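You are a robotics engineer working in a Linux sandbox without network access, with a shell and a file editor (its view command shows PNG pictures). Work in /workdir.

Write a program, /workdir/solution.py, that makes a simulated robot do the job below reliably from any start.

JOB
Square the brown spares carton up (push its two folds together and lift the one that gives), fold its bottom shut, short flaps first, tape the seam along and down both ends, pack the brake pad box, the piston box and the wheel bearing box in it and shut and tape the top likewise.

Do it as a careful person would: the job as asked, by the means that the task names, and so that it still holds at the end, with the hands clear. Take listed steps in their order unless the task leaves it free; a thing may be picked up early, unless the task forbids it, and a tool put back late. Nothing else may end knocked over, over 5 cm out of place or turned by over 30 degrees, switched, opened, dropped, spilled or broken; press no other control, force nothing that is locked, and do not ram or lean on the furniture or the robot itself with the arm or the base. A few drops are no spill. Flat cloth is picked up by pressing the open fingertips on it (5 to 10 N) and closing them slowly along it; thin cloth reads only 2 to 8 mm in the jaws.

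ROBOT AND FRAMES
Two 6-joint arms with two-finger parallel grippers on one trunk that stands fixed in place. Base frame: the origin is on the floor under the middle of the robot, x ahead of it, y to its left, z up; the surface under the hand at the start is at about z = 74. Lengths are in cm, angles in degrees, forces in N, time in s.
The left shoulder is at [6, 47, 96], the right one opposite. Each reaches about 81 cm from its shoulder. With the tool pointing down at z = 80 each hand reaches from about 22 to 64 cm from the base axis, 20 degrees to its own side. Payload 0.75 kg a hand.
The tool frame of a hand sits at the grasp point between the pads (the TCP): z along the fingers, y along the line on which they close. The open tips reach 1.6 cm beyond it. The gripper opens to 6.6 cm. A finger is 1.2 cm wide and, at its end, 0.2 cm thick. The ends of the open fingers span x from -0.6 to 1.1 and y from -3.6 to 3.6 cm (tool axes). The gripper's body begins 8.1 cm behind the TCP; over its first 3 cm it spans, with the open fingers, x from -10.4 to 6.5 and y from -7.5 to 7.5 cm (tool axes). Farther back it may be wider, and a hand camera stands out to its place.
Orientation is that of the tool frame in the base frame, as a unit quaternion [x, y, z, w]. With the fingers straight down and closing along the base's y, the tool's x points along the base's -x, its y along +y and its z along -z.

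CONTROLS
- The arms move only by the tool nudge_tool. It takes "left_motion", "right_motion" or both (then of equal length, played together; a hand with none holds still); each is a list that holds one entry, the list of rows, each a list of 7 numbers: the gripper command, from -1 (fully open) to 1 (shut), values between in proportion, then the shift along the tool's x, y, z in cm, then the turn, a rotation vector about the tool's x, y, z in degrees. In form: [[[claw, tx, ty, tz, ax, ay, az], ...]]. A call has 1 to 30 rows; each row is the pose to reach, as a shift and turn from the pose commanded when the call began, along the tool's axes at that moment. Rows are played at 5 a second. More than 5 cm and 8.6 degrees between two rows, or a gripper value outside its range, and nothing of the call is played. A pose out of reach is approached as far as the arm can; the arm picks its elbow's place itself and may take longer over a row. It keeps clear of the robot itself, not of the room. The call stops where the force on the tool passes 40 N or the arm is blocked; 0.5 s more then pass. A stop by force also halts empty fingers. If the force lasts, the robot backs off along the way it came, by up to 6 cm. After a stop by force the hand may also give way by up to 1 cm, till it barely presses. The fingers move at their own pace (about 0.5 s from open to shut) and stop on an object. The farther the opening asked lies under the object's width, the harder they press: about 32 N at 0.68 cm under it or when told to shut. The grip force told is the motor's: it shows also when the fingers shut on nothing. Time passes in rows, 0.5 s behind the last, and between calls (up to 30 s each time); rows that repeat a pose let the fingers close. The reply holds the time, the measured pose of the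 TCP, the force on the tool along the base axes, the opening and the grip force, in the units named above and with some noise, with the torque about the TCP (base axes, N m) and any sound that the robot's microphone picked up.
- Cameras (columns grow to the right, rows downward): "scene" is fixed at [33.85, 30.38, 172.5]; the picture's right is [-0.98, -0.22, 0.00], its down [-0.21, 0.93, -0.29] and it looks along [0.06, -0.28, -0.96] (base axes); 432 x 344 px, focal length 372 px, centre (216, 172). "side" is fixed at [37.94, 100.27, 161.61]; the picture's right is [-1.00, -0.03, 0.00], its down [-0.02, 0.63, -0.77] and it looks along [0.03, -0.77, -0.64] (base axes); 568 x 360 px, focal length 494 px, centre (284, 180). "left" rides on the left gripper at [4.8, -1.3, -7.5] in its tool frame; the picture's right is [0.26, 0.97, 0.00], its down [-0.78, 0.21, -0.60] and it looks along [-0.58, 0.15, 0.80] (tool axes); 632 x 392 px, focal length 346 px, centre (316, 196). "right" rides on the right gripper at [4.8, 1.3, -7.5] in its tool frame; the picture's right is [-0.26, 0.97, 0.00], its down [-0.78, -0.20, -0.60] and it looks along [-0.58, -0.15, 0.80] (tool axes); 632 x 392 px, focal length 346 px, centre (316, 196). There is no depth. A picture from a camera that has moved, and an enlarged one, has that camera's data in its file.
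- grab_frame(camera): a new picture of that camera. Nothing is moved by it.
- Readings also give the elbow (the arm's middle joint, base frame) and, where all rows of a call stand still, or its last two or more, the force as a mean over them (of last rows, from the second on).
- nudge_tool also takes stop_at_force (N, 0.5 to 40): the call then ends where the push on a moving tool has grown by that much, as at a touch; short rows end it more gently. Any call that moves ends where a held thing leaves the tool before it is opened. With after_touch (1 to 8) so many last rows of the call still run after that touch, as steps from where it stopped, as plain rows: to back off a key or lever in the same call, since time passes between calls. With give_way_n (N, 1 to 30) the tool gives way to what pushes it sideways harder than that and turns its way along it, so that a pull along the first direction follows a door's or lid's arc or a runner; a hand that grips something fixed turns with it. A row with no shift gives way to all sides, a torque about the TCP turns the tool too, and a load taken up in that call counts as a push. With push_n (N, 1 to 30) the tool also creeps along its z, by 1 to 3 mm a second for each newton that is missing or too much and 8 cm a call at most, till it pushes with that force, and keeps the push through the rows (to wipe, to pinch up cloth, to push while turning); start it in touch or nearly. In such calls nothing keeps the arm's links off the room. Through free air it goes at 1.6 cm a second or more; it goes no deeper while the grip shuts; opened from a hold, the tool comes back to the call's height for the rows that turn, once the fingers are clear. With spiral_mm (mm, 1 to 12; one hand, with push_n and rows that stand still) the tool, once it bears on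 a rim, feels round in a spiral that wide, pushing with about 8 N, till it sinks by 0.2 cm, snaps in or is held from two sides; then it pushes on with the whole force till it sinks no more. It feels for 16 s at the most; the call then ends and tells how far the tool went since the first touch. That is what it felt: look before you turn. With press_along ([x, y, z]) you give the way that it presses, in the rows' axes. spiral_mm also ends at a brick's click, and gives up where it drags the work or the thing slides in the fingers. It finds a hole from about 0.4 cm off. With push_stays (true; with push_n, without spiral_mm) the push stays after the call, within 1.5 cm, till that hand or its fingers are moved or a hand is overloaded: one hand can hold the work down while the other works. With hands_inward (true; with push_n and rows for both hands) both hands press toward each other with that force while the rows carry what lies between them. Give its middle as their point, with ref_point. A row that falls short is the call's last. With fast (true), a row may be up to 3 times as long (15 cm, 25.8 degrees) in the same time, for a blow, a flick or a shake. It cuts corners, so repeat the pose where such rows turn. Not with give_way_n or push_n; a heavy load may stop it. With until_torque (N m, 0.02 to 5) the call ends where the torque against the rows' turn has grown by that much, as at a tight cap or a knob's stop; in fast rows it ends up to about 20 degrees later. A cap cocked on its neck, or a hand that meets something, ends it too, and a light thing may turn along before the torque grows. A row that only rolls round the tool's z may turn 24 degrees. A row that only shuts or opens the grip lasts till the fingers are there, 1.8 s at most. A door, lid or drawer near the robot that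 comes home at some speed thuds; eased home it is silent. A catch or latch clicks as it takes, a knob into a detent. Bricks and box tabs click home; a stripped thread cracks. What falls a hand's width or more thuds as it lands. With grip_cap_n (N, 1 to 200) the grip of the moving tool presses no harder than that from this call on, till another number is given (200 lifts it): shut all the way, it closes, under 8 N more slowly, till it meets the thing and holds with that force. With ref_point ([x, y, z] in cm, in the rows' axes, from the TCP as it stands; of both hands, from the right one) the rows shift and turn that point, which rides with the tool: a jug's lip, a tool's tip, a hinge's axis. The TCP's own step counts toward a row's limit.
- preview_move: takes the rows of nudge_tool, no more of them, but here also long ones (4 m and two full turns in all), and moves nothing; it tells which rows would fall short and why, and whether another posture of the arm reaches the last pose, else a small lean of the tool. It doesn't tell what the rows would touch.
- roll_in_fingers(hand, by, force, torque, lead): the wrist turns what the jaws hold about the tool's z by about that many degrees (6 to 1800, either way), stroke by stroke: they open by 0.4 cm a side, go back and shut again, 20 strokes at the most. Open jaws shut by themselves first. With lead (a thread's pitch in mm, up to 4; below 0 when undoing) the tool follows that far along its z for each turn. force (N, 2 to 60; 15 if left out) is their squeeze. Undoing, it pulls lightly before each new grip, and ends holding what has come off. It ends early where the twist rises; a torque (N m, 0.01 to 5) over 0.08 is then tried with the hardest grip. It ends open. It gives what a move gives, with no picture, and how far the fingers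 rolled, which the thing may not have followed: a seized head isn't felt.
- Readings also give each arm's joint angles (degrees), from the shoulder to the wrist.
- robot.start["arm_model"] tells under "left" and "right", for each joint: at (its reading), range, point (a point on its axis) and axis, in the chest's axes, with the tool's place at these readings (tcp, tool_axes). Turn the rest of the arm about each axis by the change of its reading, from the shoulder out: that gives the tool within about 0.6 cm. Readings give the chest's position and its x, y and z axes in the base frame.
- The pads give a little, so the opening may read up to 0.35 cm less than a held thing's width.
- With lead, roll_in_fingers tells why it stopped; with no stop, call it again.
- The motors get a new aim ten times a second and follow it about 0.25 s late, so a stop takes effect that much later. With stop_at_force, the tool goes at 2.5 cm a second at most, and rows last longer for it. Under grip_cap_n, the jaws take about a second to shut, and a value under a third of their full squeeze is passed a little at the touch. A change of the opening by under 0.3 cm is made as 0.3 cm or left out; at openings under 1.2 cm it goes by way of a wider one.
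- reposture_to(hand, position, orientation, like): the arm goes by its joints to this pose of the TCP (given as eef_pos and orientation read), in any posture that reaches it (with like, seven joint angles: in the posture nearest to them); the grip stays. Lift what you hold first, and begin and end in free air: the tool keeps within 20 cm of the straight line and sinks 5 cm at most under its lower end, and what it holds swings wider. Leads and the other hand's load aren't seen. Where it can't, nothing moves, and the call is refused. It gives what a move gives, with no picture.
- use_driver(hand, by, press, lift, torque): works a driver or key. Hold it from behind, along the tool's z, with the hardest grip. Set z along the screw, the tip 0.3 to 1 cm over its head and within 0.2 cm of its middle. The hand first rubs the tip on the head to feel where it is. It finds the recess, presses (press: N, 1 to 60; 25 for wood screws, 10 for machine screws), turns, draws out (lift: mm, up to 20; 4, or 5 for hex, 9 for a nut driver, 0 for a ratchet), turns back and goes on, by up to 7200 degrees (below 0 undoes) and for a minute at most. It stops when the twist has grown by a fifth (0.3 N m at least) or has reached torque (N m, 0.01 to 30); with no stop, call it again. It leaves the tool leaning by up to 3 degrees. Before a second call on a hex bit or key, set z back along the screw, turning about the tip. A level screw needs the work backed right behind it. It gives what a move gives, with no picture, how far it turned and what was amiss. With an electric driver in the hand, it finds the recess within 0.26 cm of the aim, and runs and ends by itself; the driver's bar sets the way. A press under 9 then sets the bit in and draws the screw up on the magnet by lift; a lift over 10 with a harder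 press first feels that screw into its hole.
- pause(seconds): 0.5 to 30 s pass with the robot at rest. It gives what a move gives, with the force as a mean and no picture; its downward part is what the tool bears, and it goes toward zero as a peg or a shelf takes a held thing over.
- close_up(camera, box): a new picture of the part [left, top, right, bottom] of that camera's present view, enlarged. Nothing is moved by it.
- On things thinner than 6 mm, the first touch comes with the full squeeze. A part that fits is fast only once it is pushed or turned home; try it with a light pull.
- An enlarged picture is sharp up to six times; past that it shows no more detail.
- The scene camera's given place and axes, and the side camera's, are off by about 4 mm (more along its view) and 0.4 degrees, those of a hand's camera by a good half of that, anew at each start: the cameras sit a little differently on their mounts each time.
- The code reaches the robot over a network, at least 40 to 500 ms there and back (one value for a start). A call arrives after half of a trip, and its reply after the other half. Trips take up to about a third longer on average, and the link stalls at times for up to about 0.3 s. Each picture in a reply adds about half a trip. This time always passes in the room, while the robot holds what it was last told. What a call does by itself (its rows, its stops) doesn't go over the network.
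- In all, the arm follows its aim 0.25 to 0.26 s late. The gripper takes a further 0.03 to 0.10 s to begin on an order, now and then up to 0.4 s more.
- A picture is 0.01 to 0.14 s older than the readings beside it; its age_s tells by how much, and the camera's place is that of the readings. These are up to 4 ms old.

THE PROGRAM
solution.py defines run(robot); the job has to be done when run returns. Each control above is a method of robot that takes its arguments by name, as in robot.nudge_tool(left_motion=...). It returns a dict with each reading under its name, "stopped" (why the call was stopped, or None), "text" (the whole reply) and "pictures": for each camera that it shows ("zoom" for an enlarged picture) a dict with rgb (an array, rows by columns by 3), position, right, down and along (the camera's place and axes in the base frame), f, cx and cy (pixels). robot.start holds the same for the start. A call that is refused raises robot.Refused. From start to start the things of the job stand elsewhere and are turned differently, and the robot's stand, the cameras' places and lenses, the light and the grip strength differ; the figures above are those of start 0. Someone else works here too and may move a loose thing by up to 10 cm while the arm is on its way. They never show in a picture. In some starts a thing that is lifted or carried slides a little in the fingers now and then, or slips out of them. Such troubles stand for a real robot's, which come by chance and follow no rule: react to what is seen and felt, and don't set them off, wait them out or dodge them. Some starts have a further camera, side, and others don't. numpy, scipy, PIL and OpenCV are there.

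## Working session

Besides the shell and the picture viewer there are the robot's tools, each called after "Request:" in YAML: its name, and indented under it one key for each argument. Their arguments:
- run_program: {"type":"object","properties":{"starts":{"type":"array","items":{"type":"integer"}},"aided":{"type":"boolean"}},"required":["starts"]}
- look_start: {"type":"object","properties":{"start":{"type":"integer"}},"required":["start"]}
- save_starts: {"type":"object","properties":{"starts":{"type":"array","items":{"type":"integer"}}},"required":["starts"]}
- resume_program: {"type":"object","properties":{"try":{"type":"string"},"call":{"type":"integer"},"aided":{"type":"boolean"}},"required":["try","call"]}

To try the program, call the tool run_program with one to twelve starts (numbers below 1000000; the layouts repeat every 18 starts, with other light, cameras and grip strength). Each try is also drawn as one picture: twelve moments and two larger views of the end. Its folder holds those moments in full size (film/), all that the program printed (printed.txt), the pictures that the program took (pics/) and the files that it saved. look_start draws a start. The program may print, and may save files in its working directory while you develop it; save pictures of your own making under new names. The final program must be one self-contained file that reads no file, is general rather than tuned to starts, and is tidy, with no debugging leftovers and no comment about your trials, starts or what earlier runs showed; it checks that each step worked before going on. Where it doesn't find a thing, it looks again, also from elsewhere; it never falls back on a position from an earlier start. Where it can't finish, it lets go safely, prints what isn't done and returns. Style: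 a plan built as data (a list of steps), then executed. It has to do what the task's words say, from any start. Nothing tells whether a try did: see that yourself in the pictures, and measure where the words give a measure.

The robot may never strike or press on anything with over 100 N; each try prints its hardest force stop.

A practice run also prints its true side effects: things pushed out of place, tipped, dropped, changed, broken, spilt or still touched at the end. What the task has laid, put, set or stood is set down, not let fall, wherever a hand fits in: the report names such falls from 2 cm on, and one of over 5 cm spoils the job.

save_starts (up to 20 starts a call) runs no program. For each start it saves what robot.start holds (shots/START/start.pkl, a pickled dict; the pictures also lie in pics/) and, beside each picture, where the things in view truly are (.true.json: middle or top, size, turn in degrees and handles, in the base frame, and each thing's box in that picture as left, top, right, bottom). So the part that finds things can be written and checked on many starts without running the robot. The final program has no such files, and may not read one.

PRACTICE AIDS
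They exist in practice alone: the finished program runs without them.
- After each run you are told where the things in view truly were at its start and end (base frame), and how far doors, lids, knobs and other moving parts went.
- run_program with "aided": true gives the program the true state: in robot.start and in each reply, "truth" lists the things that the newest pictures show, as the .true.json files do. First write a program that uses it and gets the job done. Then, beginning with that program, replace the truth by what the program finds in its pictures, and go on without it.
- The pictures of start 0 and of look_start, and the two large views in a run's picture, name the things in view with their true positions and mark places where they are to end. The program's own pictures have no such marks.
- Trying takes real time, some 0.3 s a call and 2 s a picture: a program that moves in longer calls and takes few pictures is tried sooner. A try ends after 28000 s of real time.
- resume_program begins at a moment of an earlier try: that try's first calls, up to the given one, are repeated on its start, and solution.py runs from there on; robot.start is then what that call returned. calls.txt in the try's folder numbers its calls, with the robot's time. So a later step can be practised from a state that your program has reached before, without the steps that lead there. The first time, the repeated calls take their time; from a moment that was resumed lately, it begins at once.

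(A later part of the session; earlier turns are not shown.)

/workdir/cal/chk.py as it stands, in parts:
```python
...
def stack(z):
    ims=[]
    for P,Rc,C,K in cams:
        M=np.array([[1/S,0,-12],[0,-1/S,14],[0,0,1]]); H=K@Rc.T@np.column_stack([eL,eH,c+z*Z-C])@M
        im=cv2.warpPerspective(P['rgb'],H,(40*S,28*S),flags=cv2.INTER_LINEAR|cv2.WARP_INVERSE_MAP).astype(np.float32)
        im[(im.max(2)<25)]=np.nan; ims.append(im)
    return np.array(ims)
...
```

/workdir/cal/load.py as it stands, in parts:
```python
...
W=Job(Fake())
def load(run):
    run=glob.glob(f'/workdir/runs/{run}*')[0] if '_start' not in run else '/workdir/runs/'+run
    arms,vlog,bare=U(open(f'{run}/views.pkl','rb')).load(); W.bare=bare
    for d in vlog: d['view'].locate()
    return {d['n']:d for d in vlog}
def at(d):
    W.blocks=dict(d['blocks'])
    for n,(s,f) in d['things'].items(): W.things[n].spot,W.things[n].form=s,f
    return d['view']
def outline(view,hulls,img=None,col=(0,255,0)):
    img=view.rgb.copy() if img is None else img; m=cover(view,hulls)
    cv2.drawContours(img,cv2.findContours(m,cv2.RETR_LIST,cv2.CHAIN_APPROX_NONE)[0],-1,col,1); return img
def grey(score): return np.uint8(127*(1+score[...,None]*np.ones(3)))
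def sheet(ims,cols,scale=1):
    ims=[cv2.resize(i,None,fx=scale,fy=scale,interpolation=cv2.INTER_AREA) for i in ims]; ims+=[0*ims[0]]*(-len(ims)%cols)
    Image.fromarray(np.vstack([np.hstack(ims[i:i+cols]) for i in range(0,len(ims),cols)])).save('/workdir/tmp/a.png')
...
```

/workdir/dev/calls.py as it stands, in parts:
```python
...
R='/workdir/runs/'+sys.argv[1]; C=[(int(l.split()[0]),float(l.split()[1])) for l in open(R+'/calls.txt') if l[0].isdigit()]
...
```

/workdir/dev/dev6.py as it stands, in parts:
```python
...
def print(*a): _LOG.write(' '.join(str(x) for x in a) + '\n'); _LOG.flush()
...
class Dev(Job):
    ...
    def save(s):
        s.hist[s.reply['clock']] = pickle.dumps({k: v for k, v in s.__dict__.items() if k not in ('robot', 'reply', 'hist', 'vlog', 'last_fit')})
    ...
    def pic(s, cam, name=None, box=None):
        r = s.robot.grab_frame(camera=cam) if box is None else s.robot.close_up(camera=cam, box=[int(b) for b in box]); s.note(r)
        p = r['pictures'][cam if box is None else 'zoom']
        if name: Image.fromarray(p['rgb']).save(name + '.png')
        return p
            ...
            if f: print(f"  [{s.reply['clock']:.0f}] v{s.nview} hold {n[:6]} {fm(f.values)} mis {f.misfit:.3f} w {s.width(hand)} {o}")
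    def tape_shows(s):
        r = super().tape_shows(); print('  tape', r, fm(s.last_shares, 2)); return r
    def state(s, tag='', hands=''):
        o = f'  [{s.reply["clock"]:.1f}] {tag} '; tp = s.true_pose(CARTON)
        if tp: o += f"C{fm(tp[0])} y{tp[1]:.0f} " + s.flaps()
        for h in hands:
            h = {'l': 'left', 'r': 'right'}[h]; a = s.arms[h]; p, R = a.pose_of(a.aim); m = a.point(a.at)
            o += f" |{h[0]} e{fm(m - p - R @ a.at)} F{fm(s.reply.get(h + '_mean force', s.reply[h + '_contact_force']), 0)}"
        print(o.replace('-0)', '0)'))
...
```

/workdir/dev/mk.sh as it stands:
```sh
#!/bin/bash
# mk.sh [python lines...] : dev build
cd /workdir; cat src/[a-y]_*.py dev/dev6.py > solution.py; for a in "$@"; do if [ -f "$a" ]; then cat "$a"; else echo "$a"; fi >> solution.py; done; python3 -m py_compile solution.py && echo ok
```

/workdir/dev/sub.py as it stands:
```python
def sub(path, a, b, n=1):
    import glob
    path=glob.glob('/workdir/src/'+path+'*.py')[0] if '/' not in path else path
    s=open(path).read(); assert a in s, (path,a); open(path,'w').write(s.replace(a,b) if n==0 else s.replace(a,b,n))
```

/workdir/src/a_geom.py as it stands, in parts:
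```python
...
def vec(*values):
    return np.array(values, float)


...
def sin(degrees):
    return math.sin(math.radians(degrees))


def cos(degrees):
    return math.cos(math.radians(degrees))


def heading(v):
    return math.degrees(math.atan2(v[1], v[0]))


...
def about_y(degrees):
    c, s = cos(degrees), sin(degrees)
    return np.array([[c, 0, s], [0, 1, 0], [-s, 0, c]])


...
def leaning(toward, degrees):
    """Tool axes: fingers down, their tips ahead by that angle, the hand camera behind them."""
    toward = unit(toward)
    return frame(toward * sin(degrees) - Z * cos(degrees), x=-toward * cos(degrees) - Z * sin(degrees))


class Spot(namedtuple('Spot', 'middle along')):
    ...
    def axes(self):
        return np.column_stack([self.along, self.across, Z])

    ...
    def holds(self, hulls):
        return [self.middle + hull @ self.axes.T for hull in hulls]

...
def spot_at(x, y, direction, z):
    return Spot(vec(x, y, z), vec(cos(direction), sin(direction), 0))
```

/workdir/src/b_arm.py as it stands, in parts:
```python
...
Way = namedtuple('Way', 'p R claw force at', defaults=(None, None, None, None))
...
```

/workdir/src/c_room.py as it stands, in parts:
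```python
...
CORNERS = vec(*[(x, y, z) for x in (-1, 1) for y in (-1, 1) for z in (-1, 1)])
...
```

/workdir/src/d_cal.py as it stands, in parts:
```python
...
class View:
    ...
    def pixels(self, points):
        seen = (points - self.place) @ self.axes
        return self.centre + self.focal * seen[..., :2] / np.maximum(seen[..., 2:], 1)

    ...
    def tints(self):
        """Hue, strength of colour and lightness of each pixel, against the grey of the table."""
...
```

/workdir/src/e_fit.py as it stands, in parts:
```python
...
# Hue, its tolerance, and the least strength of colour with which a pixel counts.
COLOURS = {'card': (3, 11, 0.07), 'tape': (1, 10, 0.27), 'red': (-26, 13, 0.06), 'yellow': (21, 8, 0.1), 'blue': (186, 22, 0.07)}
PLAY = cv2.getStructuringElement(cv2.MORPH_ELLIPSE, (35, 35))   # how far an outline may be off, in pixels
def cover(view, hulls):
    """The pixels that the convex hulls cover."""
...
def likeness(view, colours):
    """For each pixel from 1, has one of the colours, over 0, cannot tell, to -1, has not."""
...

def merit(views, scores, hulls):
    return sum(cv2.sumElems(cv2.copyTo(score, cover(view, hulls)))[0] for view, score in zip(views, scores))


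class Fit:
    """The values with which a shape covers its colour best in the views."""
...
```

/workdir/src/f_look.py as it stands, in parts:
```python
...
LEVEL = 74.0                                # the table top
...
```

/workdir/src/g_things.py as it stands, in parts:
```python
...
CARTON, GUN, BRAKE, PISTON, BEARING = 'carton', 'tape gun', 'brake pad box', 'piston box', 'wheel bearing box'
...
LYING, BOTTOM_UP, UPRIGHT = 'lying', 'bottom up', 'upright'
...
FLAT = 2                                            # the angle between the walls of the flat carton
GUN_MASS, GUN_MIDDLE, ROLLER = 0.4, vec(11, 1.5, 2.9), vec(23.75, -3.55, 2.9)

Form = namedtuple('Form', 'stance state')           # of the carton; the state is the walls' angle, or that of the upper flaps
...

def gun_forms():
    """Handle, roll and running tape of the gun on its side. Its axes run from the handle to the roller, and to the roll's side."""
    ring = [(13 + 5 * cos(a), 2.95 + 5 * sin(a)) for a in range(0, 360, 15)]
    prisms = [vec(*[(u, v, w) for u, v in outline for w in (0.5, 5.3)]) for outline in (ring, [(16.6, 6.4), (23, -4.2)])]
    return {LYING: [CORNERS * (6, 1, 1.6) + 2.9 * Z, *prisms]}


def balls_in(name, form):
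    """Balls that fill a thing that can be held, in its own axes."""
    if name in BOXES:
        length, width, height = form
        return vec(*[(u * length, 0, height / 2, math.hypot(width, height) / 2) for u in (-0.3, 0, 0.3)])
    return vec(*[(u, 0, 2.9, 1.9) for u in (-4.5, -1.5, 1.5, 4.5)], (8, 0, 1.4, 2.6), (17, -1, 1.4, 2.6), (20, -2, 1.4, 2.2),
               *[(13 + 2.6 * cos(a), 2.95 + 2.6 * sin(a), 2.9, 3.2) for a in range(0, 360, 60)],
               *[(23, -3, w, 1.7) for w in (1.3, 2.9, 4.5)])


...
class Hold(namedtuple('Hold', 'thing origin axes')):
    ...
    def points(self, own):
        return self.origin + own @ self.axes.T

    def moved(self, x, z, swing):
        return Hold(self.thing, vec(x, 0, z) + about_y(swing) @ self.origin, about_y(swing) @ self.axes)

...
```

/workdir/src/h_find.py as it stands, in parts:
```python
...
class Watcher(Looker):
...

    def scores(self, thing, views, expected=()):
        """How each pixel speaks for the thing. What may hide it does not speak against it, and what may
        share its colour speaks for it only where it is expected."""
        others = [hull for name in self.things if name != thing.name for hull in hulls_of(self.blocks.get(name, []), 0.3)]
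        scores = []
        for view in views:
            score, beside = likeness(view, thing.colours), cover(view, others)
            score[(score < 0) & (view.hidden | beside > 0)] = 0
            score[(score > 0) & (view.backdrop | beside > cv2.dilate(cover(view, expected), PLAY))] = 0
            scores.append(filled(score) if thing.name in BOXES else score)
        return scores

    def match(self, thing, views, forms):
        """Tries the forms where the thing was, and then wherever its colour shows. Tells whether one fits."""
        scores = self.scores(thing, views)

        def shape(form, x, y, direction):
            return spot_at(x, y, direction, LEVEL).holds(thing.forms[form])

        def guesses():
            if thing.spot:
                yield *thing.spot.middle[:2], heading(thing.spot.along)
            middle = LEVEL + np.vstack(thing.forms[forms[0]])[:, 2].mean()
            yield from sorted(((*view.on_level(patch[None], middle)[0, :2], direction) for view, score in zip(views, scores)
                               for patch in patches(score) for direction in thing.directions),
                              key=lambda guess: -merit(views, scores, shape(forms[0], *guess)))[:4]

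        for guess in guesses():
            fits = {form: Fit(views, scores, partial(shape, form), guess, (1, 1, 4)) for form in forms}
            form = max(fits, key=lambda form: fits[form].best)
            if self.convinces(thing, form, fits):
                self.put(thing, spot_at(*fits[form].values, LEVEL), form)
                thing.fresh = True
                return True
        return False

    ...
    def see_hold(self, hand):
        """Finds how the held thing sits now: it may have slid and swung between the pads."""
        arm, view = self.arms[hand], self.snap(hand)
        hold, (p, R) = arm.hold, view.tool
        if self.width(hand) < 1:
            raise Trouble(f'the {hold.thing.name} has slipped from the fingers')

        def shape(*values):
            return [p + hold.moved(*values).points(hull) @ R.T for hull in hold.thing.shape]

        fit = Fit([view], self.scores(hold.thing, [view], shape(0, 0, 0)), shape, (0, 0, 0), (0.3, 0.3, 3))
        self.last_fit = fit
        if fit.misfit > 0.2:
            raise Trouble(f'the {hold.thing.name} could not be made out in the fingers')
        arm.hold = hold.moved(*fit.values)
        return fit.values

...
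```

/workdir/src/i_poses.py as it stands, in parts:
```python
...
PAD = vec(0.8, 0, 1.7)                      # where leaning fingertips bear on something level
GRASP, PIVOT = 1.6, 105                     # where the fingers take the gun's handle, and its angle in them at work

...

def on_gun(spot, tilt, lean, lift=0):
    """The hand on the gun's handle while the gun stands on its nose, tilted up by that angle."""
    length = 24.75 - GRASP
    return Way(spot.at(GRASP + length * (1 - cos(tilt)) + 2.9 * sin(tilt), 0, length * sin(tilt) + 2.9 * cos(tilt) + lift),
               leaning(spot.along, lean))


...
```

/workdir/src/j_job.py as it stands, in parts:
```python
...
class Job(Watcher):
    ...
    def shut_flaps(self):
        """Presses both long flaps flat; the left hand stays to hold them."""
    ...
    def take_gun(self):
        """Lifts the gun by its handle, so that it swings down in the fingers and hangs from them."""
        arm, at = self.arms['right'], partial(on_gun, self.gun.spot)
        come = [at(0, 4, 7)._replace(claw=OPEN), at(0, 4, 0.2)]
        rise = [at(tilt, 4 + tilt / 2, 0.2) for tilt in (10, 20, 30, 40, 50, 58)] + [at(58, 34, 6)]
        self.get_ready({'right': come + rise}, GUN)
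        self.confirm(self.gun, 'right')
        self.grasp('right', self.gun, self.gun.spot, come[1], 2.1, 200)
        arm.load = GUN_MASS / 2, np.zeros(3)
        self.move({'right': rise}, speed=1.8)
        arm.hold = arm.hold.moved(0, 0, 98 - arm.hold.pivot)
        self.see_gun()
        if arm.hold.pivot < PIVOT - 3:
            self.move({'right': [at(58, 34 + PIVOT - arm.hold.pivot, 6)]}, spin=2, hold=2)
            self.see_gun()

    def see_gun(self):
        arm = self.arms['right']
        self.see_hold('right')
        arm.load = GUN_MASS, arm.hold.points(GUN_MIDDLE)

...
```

View /workdir/tmp/a.png

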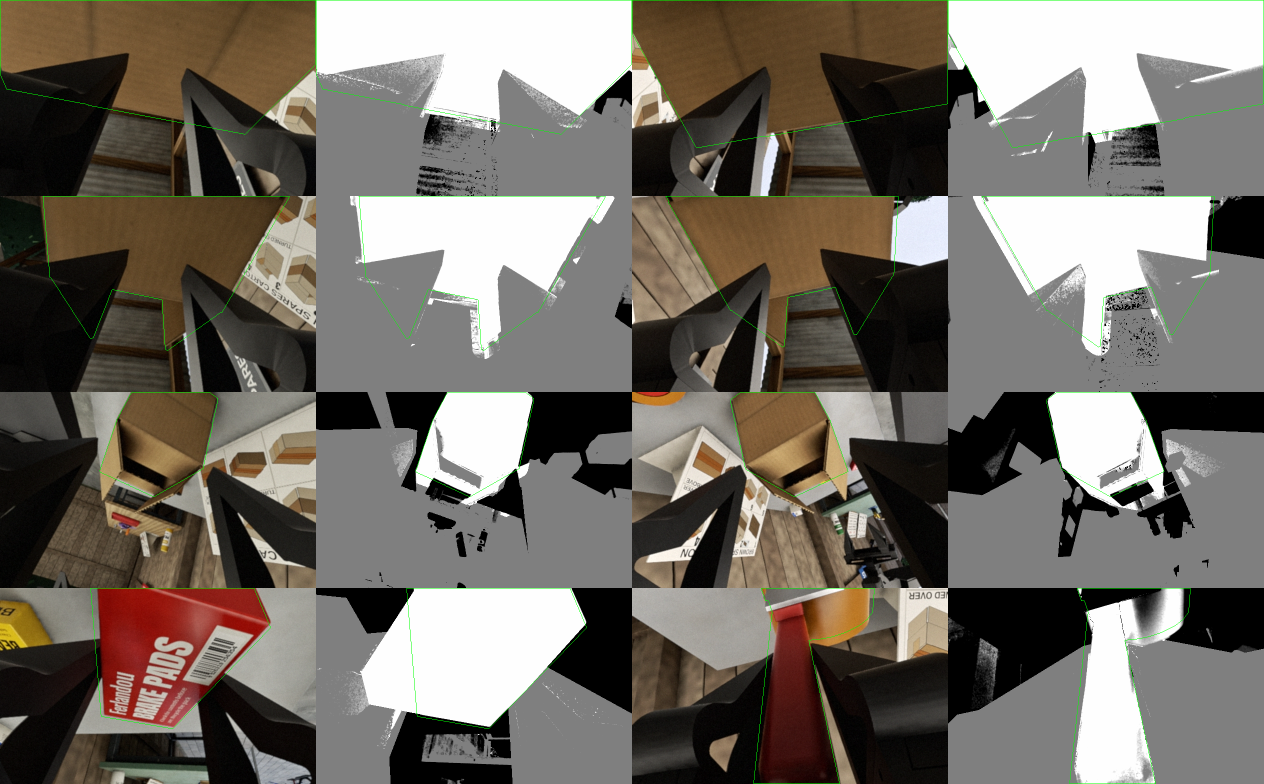

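```bash
cd /workdir && sed -n 1,60p src/d_cal.py; cat > cal/t6.py <<'E'
exec(open('/workdir/cal/load.py').read())
L=load('088')
def pr(n,pts):
    v=L[n]['view']; h,s,l=v.tints
    for x,y in pts: print(n,(x,y),v.rgb[y,x],'%.0f %.2f %.2f'%(h[y,x],s[y,x],l[y,x]))
pr(56,[(380,70),(400,70),(420,60),(440,50),(460,40),(470,20),(310,100),(310,200),(310,340),(310,45),(330,20),(400,10)])
pr(21,[(130,200),(150,180),(110,190),(170,160)])
pr(30,[(200,150),(100,160),(460,220)])
pr(55,[(400,180),(340,220),(480,280),(330,350),(360,330)])
Image.fromarray(np.hstack([L[56]['view'].rgb,L[55]['view'].rgb])).save('tmp/a.png')
E
python3 cal/t6.py
```

```text
# --------------------------------------------------------------------------- pictures and calibration
DOUBT = np.tile(vec(*[2.0] * 6, *[0.25] * 3, *[0.2] * 3, *[0.15] * 3), 2)   # of joint offsets, camera mount and shoulder


class View:
    """A picture of a hand camera. Where it was taken from follows the arm's calibration."""

    def __init__(self, arm, picture):
        p, R = arm.pose_of(arm.read)
        self.arm, self.read, self.rgb = arm, arm.read, picture['rgb']
        self.on_hand = (R.T @ (picture['position'] + arm.shift - p),
                        R.T @ np.column_stack([picture['right'], picture['down'], picture['along']]))
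        self.focal, self.centre = picture['f'], vec(picture['cx'], picture['cy']) - 0.5
        self.locate()

    def locate(self):
        self.tool = p, R = self.arm.pose_of(self.read + self.arm.offset)
        self.place = p + R @ (self.on_hand[0] + self.arm.mount[3:])
        self.axes = R @ turn_by(self.arm.mount[:3]) @ self.on_hand[1]

    def pixels(self, points):
        seen = (points - self.place) @ self.axes
        return self.centre + self.focal * seen[..., :2] / np.maximum(seen[..., 2:], 1)

    def sights(self, pixels):
        """Unit directions of pixels, in the camera's axes."""
        rays = np.c_[(pixels - self.centre) / self.focal, np.ones(len(pixels))]
        return rays / np.linalg.norm(rays, axis=1, keepdims=True)

    def on_level(self, pixels, z):
        rays = self.sights(pixels) @ self.axes.T
        return self.place + rays * (z - self.place[2]) / np.minimum(rays[:, 2:], -1e-3)

    @cached_property
    def tints(self):
        """Hue, strength of colour and lightness of each pixel, against the grey of the table."""
        def parts(rgb):
            red, green, blue = np.moveaxis(rgb, -1, 0)
            total = red + green + blue + 1e-3
            warm, lime = (red - blue) / total, (2 * green - red - blue) / total / 3 ** 0.5
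            return np.degrees(np.arctan2(lime, warm)), np.hypot(warm, lime), rgb.max(-1)

        rgb = cv2.GaussianBlur(np.float32(self.rgb), (0, 0), 0.7)
        grey = rgb[(parts(rgb)[1] < 0.07) & (rgb.min(-1) > 105)]
        return parts(rgb / (np.median(grey, axis=0) if len(grey) > 3000 else np.float32(170)))

    @cached_property
    def features(self):
        grey = cv2.cvtColor(self.rgb, cv2.COLOR_RGB2GRAY)
        dark = cv2.morphologyEx((grey < 60).astype(np.uint8), cv2.MORPH_OPEN, np.ones((9, 9)))
        sift = cv2.SIFT_create(1500, contrastThreshold=0.02, enable_precise_upscale=True)
        spots, marks = sift.detectAndCompute(grey, 1 - cv2.dilate(dark, np.ones((15, 15))))
        if marks is None:
            return np.zeros((0, 2)), np.zeros((0, 128), np.float32)
        return np.array([spot.pt for spot in spots]), np.sqrt(marks / marks.sum(1, keepdims=True))


def common_features(a, b):
    """Pairs of features that two views share on one flat thing."""
56 (380, 70) [168 114  63] -1 0.29 1.02
56 (400, 70) [185 134  79] 2 0.25 1.12
56 (420, 60) [193 134  67] 3 0.31 1.16
56 (440, 50) [188 122  39] 4 0.41 1.14
56 (460, 40) [188 122  45] 4 0.39 1.13
56 (470, 20) [192 143  80] 4 0.26 1.16
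56 (310, 100) [112  32  27] -28 0.54 0.68
56 (310, 200) [83 25 17] -26 0.56 0.50
56 (310, 340) [62 17 14] -28 0.56 0.37
56 (310, 45) [176  58  48] -27 0.49 1.05
56 (330, 20) [204 200 197] -151 0.01 1.22
56 (400, 10) [181 164 152] -10 0.04 1.13
21 (130, 200) [29 18 16] -26 0.24 0.17
21 (150, 180) [25 11  9] -26 0.32 0.17
21 (110, 190) [25 14 14] -29 0.23 0.15
21 (170, 160) [25 12  8] -23 0.36 0.16
30 (200, 150) [15 15 11] 25 0.12 0.11
30 (100, 160) [18 17 12] 12 0.12 0.13
30 (460, 220) [16 15 10] 11 0.12 0.12
55 (400, 180) [95 49 10] -2 0.54 0.57
55 (340, 220) [134  83  38] -2 0.36 0.81
55 (480, 280) [133  31  12] -21 0.69 0.82
55 (330, 350) [171 169 163] 166 0.00 1.04
55 (360, 330) [146  85  29] -1 0.44 0.88
```

View /workdir/tmp/a.png

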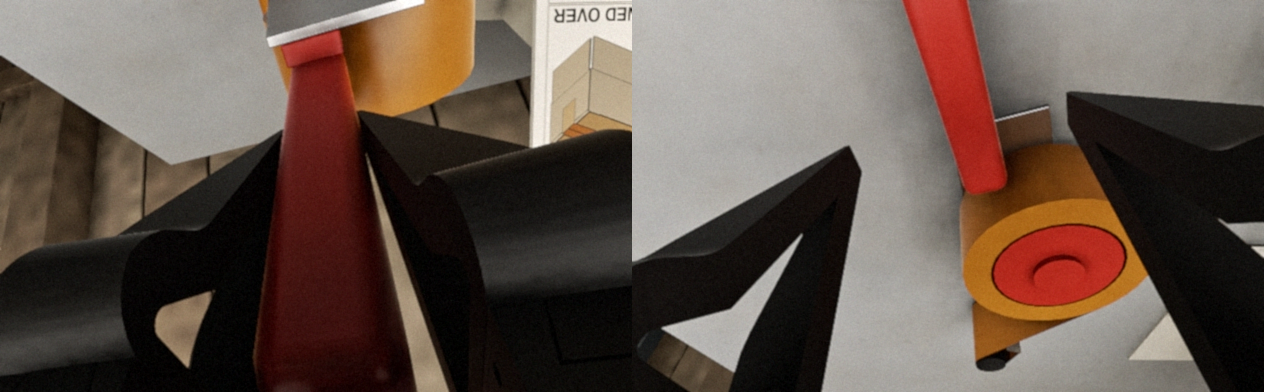

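```bash
cd /workdir; python3 - <<'E'
exec(open('dev/sub.py').read())
sub('h_',"            score[(score < 0) & (view.hidden | beside > 0)] = 0\n","            score[(score < 0) & (view.hidden | beside > 0) | (view.hidden > 0) & (view.tints[2] < 0.28)] = 0\n")
sub('e_',"'tape': (1, 10, 0.27)","'tape': (1, 10, 0.2)")
E
cat > cal/t6.py <<'E'
exec(open('/workdir/cal/load.py').read())
L=load('088'); d=L[56]; v=at(d); h=d['hold']; p,R=v.tool; t=d['truth'][GUN]; print(t)
Hh=R.T@(vec(*t['handles'][0])+(-0.1,0.4,0)-p); dd=R.T@(vec(*t['centre'])-t['handles'][0]); print(Hh,h.points(vec(0,0,2.9)),heading((-dd[0],dd[2])),h.pivot)
def shape(*a): return [p+h.moved(*a).points(x)@R.T for x in h.thing.shape]
sc=W.scores(W.gun,[v],shape(0,0,0))
f=Fit([v],sc,shape,(0,0,0),(.3,.3,3)); print(f.values,f.misfit,h.moved(*f.values).pivot)
ims=[]
for a in ((0,0,0),(0,0,4),f.values):
    ims+=[outline(v,shape(*a)),outline(v,shape(*a),grey(sc[0]))]
sheet(ims,2,0.8)
E
python3 cal/t6.py
```

```text
{'name': 'red tape gun', 'centre': [54.8, -44.1, 93.2], 'size': [30.7, 12.5, 5.8], 'yaw': -2.0, 'tilt': 59, 'foot_top_z': [78.5, 107.9], 'handles': [[50.0, -45.7, 101.2]], 'seen': 549.5}
[-0.4  -0.15 -0.19] [-0.06  0.   -1.53] 92.35955707159216 98.0
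[ -0.44   1.79 -16.72] 0.07077967969592114 81.2822091081136
```

View /workdir/tmp/a.png

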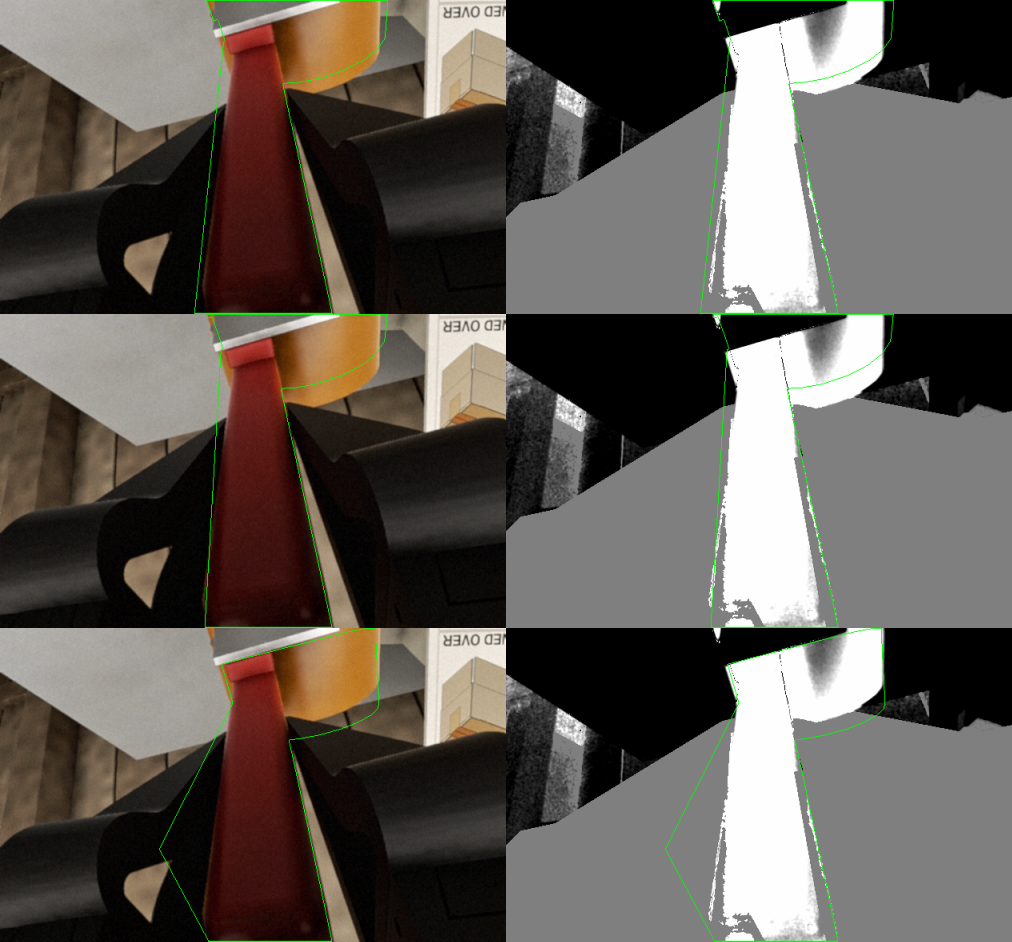

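```bash
cd /workdir && cat > cal/t6.py <<'E'
exec(open('/workdir/cal/load.py').read())
L=load('088'); d=L[55]; v=at(d); g=W.gun.spot
# rectified top view of the lying gun at plate level
def rect(v,g,w):
    uu,vv=np.meshgrid(np.arange(-8,28,0.04),np.arange(10,-7,-0.04)); P=g.middle+np.stack([uu,vv,0*uu+w],-1)@g.axes.T
    im=cv2.remap(v.rgb,np.float32(v.pixels(P)),None,cv2.INTER_CUBIC)
    for u in range(-8,28,2): cv2.line(im,(int((u+8)*25),0),(int((u+8)*25),12 if u%10 else 425),(0,255,0),1)
    for y in range(-6,10,2): cv2.line(im,(0,int((10-y)*25)),(12 if y else 900,int((10-y)*25)),(0,255,0),1)
    return im
ims=[rect(v,g,0.3),rect(L[52]['view'],g,0.3)]
Image.fromarray(np.vstack(ims)).save('tmp/a.png')
E
python3 cal/t6.py
```

```text
(no output)
```

View /workdir/tmp/a.png

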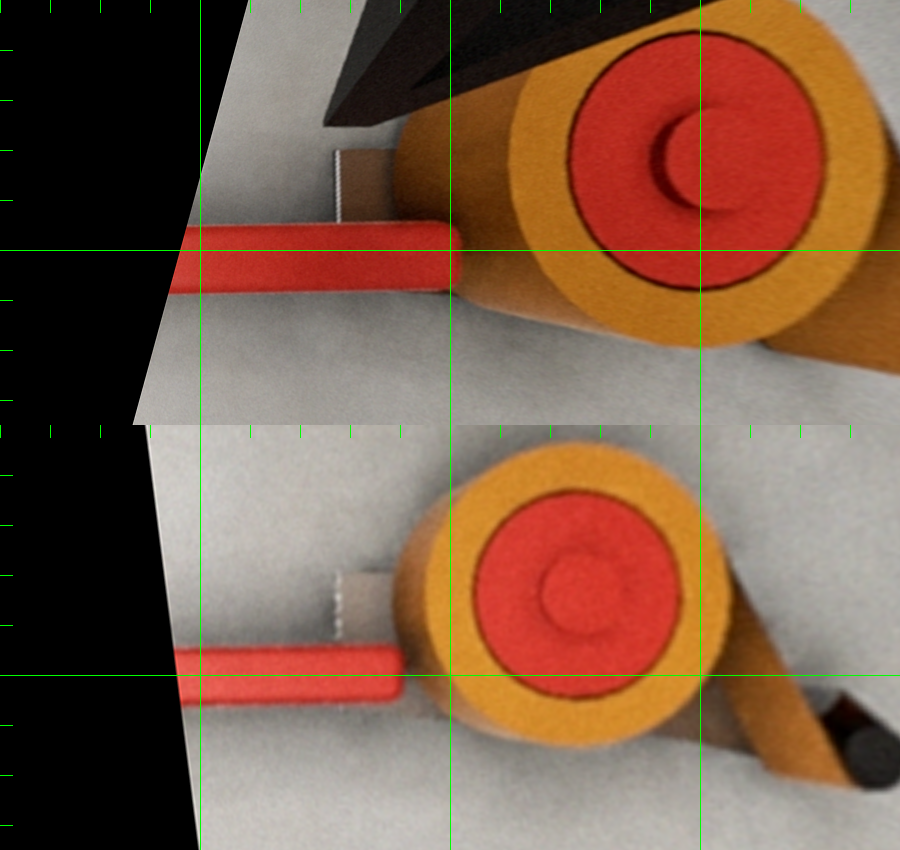

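```bash
cd /workdir && python3 - <<'E'
exec(open('dev/sub.py').read())
s=open('src/e_fit.py').read(); a=s.index("def merit(")
s=s[:a]+'''def merit(scores, masks):
    return sum(cv2.sumElems(cv2.copyTo(score, mask))[0] for score, mask in zip(scores, masks))


class Fit:
    """The values with which the masks of a shape, one for each picture of scores, cover its colour best."""

    def __init__(self, scores, masks, guess, steps):
        self.scores, self.masks, self.values = scores, masks, vec(*guess)
        for size in (4, 1, 0.3):
            simplex = self.values + size * np.vstack([np.zeros(len(steps)), np.diag(steps)])
            self.values = minimize(lambda values: -self.merit(values), self.values, method='Nelder-Mead',
                                   options={'initial_simplex': simplex, 'xatol': 0.1 * size, 'fatol': 1e9, 'maxfev': 250}).x
        self.best = self.merit(self.values)

    def merit(self, values):
        return merit(self.scores, self.masks(*values))

    @cached_property
    def misfit(self):
        """The share of the pixels near the outline that speak against it."""
        wrong = told = 1.0
        for score, inside in zip(self.scores, self.masks(*self.values)):
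            near, far = (cv2.morphologyEx(inside, cv2.MORPH_GRADIENT, np.ones((n, n))) > 0 for n in (5, 17))
            agreed = (score * (2.0 * inside - 1))[far & ~near]
            wrong, told = wrong - agreed[agreed < 0].sum(), told + np.abs(agreed).sum()
        return wrong / told

    def firmness(self, changes):
        """The least number of pixels that speak against changing any one value by that much."""
        return min(self.best - self.merit(self.values + way * change) for change in np.diag(changes) for way in (-1, 1))
'''
open('src/e_fit.py','w').write(s)
sub('h_',"""        def shape(form, x, y, direction):
            return spot_at(x, y, direction, LEVEL).holds(thing.forms[form])
""","""        def masks(form, x, y, direction):
            return [cover(view, spot_at(x, y, direction, LEVEL).holds(thing.forms[form])) for view in views]
""")
sub('h_',"-merit(views, scores, shape(forms[0], *guess))","-merit(scores, masks(forms[0], *guess))")
sub('h_',"Fit(views, scores, partial(shape, form), guess","Fit(scores, partial(masks, form), guess")
E
cat > cal/t6.py <<'E'
exec(open('/workdir/cal/load.py').read())
L=load('088'); d=L[56]; v=at(d); h=d['hold']; p,R=v.tool
PLATE=vec(*[(u,y,w) for u,y in ((5.5,-1.3),(5.5,4),(20,4),(22,-2.7)) for w in (0,0.3)])
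roll=W.gun.shape[1:]
red=np.where(v.tints[2]<0.22,-1,likeness(v,['red'])).astype('f')
tape=likeness(v,['tape']); 
for b in (0,0.15,0.25,0.35):
    HANDLE=vec(*[(u,y*(1-b*k),2.9+z*(1.6-b*(1-k))) for u in (-6,7) for y in (-1,1) for z in (-1,1) for k in (0,1)])
    POST=vec(*[(u,y,w) for u in (5.5,7) for y in (-1,1) for w in (0.3,2)])
    def hl(a,xs): return [p+h.moved(*a).points(x)@R.T for x in xs]
    def masks(*a):
        hd=cover(v,hl(a,[HANDLE,POST])); pl=cover(v,hl(a,[PLATE]))
        return [hd&~pl&1,cover(v,hl(a,roll))&~pl&~hd&1]
    t=tape.copy(); t[(t>0)&(v.backdrop>cv2.dilate(masks(0,0,0)[1],PLAY))|(v.hidden>0)]=0
    for g in ((0,0,0),(0,1,-5),(0,0,5)):
        f=Fit([red,t],masks,g,(.3,.3,3)); m=h.moved(*f.values); print(b,f.values,'%.3f %.0f piv %.1f'%(f.misfit,f.best,m.pivot),m.points(vec(0,0,2.9)))
    if b==0.25:
        ims=[]
        for sc,k in zip((red,t),masks(*f.values)):
            for im in (v.rgb.copy(),grey(sc)):
                cv2.drawContours(im,cv2.findContours(k,cv2.RETR_LIST,cv2.CHAIN_APPROX_NONE)[0],-1,(0,255,0),1); ims.append(im)
sheet(ims,2,0.8)
E
python3 cal/t6.py
```

```text
0 [-0.64  1.46 -5.2 ] 0.091 33903 piv 92.8 [-0.56  0.   -0.07]
0 [-0.64  1.47 -5.21] 0.091 33907 piv 92.8 [-0.56  0.   -0.06]
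0 [-0.64  1.47 -5.19] 0.091 33901 piv 92.8 [-0.57  0.   -0.06]
0.15 [-0.55  1.36 -5.86] 0.090 33869 piv 92.1 [-0.46  0.   -0.17]
0.15 [-0.55  1.35 -5.84] 0.090 33871 piv 92.2 [-0.46  0.   -0.18]
0.15 [-0.55  1.35 -5.83] 0.090 33875 piv 92.2 [-0.46  0.   -0.18]
0.25 [-0.52  1.37 -6.51] 0.092 33735 piv 91.5 [-0.4   0.   -0.16]
0.25 [-0.51  1.35 -6.48] 0.092 33737 piv 91.5 [-0.4   0.   -0.18]
0.25 [-0.52  1.39 -6.5 ] 0.092 33731 piv 91.5 [-0.41  0.   -0.14]
0.35 [-0.46  1.24 -6.96] 0.095 33550 piv 91.0 [-0.34  0.   -0.28]
0.35 [-0.47  1.37 -7.02] 0.094 33546 piv 91.0 [-0.34  0.   -0.15]
0.35 [-0.47  1.33 -6.91] 0.094 33552 piv 91.1 [-0.34  0.   -0.19]
```

View /workdir/tmp/a.png

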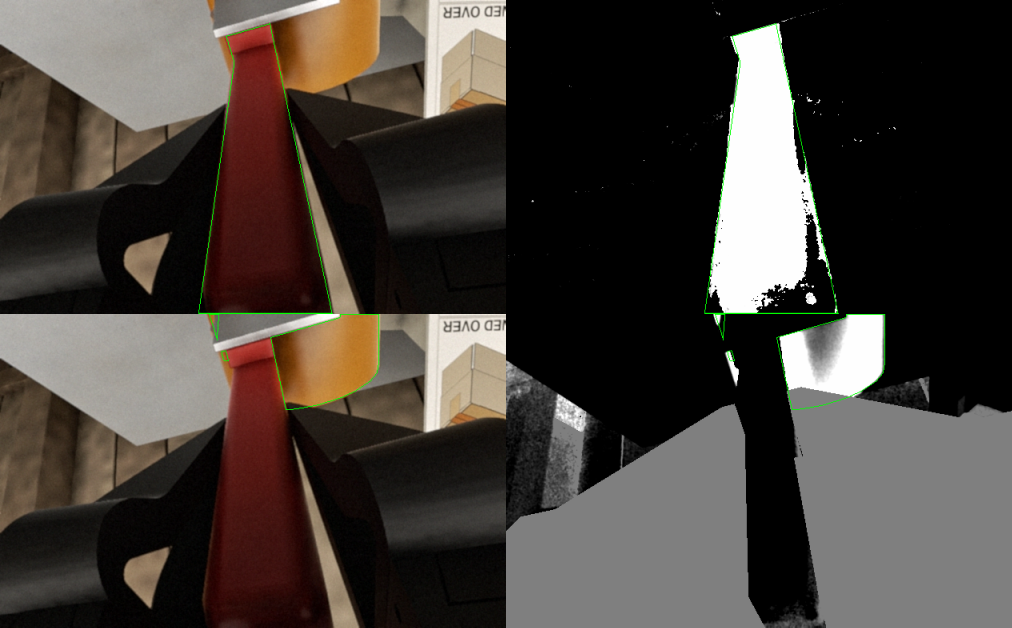

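```bash
cd /workdir && python3 - <<'E'
exec(open('dev/sub.py').read())
s=open('src/h_find.py').read(); a=s.index("\n        def shape(*values):"); b=s.index("        self.last_fit")
s=s[:a]+'''
        def placed(hulls, *values):
            return [p + hold.moved(*values).points(hull) @ R.T for hull in hulls]

        def whole(*values):
            return [cover(view, placed(hold.thing.shape, *values))]

        def handle_and_roll(*values):
            plate, handle, roll = (cover(view, placed(hulls, *values)) for hulls in ([PLATE], HANDLE, ROLL))
            return [np.uint8(handle > plate), np.uint8(roll > plate | handle)]

        if hold.thing is self.gun:
            red = np.minimum(likeness(view, ['red']), np.clip((view.tints[2] - 0.2) * 20, -1, 1))
            scores, masks = [red, *self.scores(self.gun, [view], placed(ROLL, 0, 0, 0), ['tape'])], handle_and_roll
        else:
            scores, masks = self.scores(hold.thing, [view], placed(hold.thing.shape, 0, 0, 0)), whole
        fit = Fit(scores, masks, (0, 0, 0), (0.3, 0.3, 3))
'''+s[b:]
open('src/h_find.py','w').write(s)
sub('h_',"def scores(self, thing, views, expected=()):","def scores(self, thing, views, expected=(), colours=None):")
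sub('h_',"likeness(view, thing.colours), cover","likeness(view, colours or thing.colours), cover")
sub('h_',"gun_forms()","{LYING: HANDLE + ROLL}")
s=open('src/g_things.py').read(); a=s.index("def gun_forms"); b=s.index("def balls_in")
s=s[:a]+s[b:]
s=s.replace("GUN_MASS, GUN_MIDDLE, ROLLER = 0.4, vec(11, 1.5, 2.9), vec(23.75, -3.55, 2.9)\n","""
# The gun lies on its side plate. Its axes run from the handle to the roller, to the side of the roll, and up.
GUN_MASS, GUN_MIDDLE, ROLLER = 0.4, vec(11, 1.5, 2.9), vec(23.75, -3.55, 2.9)
HANDLE = [CORNERS * (6.5, 0.97, 1.55) + (0.5, 0, 2.9), CORNERS * (0.75, 1, 0.85) + (6.25, 0, 1.15)]
PLATE = vec(*[(u, v, w) for u, v in ((5.5, -1.3), (5.5, 4), (20, 4), (22, -2.7)) for w in (0, 0.3)])
ROLL = [vec(*[(u, v, w) for u, v in outline for w in (0.5, 5.3)]) for outline in
        ([(13 + 5 * cos(a), 2.95 + 5 * sin(a)) for a in range(0, 360, 15)], [(16.6, 6.4), (23, -4.2)])]
""")
open('src/g_things.py','w').write(s)
sub('i_','''def on_gun(spot, tilt, lean, lift=0):
    """The hand on the gun's handle while the gun stands on its nose, tilted up by that angle."""
    length = 24.75 - GRASP
    return Way(spot.at(GRASP + length * (1 - cos(tilt)) + 2.9 * sin(tilt), 0, length * sin(tilt) + 2.9 * cos(tilt) + lift),
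               leaning(spot.along, lean))''','''def on_gun(spot, grip, tilt, lean, lift=0):
    """The hand at that point of the gun while the gun stands on its nose, tilted up by that angle."""
    return Way(spot.at(*NOSE + about_y(tilt) @ (grip - NOSE) + lift * Z), leaning(spot.along, lean))''')
sub('i_',"GRASP, PIVOT = 1.6, 105                     # where the fingers take the gun's handle, and its angle in them at work",
"GRIP, NOSE = vec(1.6, 0, 2.9), vec(24.75, 0, 0)     # where the fingers take the gun, and the edge on which it tilts\nPIVOT = 105                                 # the gun's angle in the fingers at work")
sub('j_',"partial(on_gun, self.gun.spot)\n        come","partial(on_gun, self.gun.spot, GRIP)\n        come")
sub('j_',"""        arm, at = self.arms['right'], partial(on_gun, self.gun.spot)
        lean =""","""        arm = self.arms['right']
        at = partial(on_gun, self.gun.spot, -arm.hold.origin @ arm.hold.axes)
        lean =""")
sub('j_',"arm.hold = arm.hold.moved(0, 0, 98 - arm.hold.pivot)","arm.hold = arm.hold.moved(0, 0, 95 - arm.hold.pivot).moved(-0.2, 1, 0)")
sub('dev/dev6.py',"    def tape_shows(s):","    def shut_flaps(s): super().shut_flaps(); s.pic('scene'); s.state('shut', 'l')\n    def tape_shows(s):")
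E
python3 -c "
exec(open('cal/load.py').read())
print(on_gun(spot_at(0,0,0,0),GRIP,58,34).p, 1.6+23.15*(1-cos(58))+2.9*sin(58), 23.15*sin(58)+2.9*cos(58))"
python3 dev/calls.py 088_start0; dev/mk.sh "FROM='088_start0'"
```

```text
[14.94  0.   21.17] 14.94170851185494 21.169079292297553
2 square the car call [62]; 3 stand it botto call [110]; 4 fold its botto call [128]; 5 tape its botto call [163]; 
ok
```

Request:
resume_program:
  try: "088_start0"
  call: 163
  aided: true

```text
start 0: the program ran to its end; ended at 1576 s after 461 calls; force stops 0; side effects: none; picture: runs/089_start0/film.png
truly, at the start (base frame, cm): brown spares carton middle [44.7, -6.8, 74.2], turned -95.0 degrees; brake pad box middle [35.7, 30.8, 75.5], turned -66.0 degrees; brown spares carton inside top [40.2, -6.5, 81.8], turned -95.0 degrees; piston box middle [56.8, 17.9, 76.6], turned -100.0 degrees; wheel bearing box middle [49.8, 30.1, 75.4], turned -20.0 degrees; brown spares carton left bottom flap middle [36.5, -3.1, 74.8], turned to 0.0 degrees (shut 90.0, open 0.0); brown spares carton front bottom flap middle [35.8, -6.1, 74.2], turned to 0.0 degrees (shut 90.0, open 0.0); brown spares carton left wall middle [44.9, -3.8, 74.8], turned to 2.0 degrees (shut 90.0, open 0.0); brown spares carton back bottom flap middle [34.5, -21.0, 75.1], turned to 0.0 degrees (shut 90.0, open 0.0); brown spares carton back wall middle [43.3, -21.8, 75.1], turned to 178.0 degrees (shut 90.0, open 0.0); brown spares carton left top flap middle [53.4, -4.6, 74.8], turned to 0.0 degrees (shut 90.0, open 0.0); brown spares carton front top flap middle [53.5, -7.6, 74.2], turned to 0.0 degrees (shut 90.0, open 0.0); brown spares carton back top flap middle [52.2, -22.6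, 75.1], turned to 0.0 degrees (shut 90.0, open 0.0); leaflet middle [71.5, -12.5, 87.3], turned -109.0 degrees
truly, at the end (base frame, cm): brown spares carton middle [46.8, -17.9, 79.2], turned -103.0 degrees; brake pad box middle [41.6, -12.7, 76.2], turned -156.0 degrees; piston box middle [40.1, -21.3, 77.3], turned -56.0 degrees; wheel bearing box middle [41.7, -12.7, 79.1], turned 21.0 degrees; brown spares carton right top flap middle [37.8, -22.9, 83.9], turned to 90.0 degrees (shut 90.0, open 0.0); brown spares carton back top flap middle [35.5, -15.4, 84.3], turned to 90.3 degrees (shut 90.0, open 0.0); brown spares carton right wall middle [36.9, -26.7, 79.2], turned to 89.8 degrees (shut 90.0, open 0.0); brown spares carton front top flap middle [43.1, -17.1, 84.3], turned to 90.3 degrees (shut 90.0, open 0.0); brown spares carton back wall middle [31.8, -14.6, 79.2], turned to 90.2 degrees (shut 90.0, open 0.0); brown spares carton left top flap middle [40.8, -9.6, 83.9], turned to 90.0 degrees (shut 90.0, open 0.0); red tape gun middle [40.4, -43.5, 76.9], turned -1.0 degrees; brown spares carton back bottom flap middle [35.5, -15.4, 74.2], turned to 90.0 degrees (shut 90.0, open 0.0); brown spares carton front bottom flap middle [43.1, -17.1, 74.2], turned to 90.0 degrees (shut 90.0, open 0.0); brown spares carton left wall middle [41.7, -5.8, 79.2], turned to 89.8 degrees (shut 90.0, open 0.0); brown spares carton left bottom flap middle [40.8, -9.6, 74.5], turned to 89.7 degrees (shut 90.0, open 0.0)
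truly, parts that move: brown spares carton left bottom flap turns from 90 (shut) to 0 (open) degrees: 0 at the start, 0 to 98.2 on the way, 89.7 at the end; brown spares carton front bottom flap turns from 90 (shut) to 0 (open) degrees: 0 at the start, -1.5 to 90.3 on the way, 90 at the end; brown spares carton left wall turns from 90 (shut) to 0 (open) degrees: 2 at the start, 2 to 133.8 on the way, 89.8 at the end; brown spares carton back bottom flap turns from 90 (shut) to 0 (open) degrees: 0 at the start, -1.5 to 90.4 on the way, 90 at the end; brown spares carton back wall turns from 90 (shut) to 0 (open) degrees: 178 at the start, 46.2 to 178 on the way, 90.2 at the end; brown spares carton left top flap turns from 90 (shut) to 0 (open) degrees: 0 at the start, 0 to 94.3 on the way, 90 at the end; brown spares carton front top flap turns from 90 (shut) to 0 (open) degrees: 0 at the start, -4 to 90.3 on the way, 90.3 at the end; brown spares carton back top flap turns from 90 (shut) to 0 (open) degrees: 0 at the start, -2.4 to 90.3 on the way, 90.3 at the end
reached step 13 of 13
```

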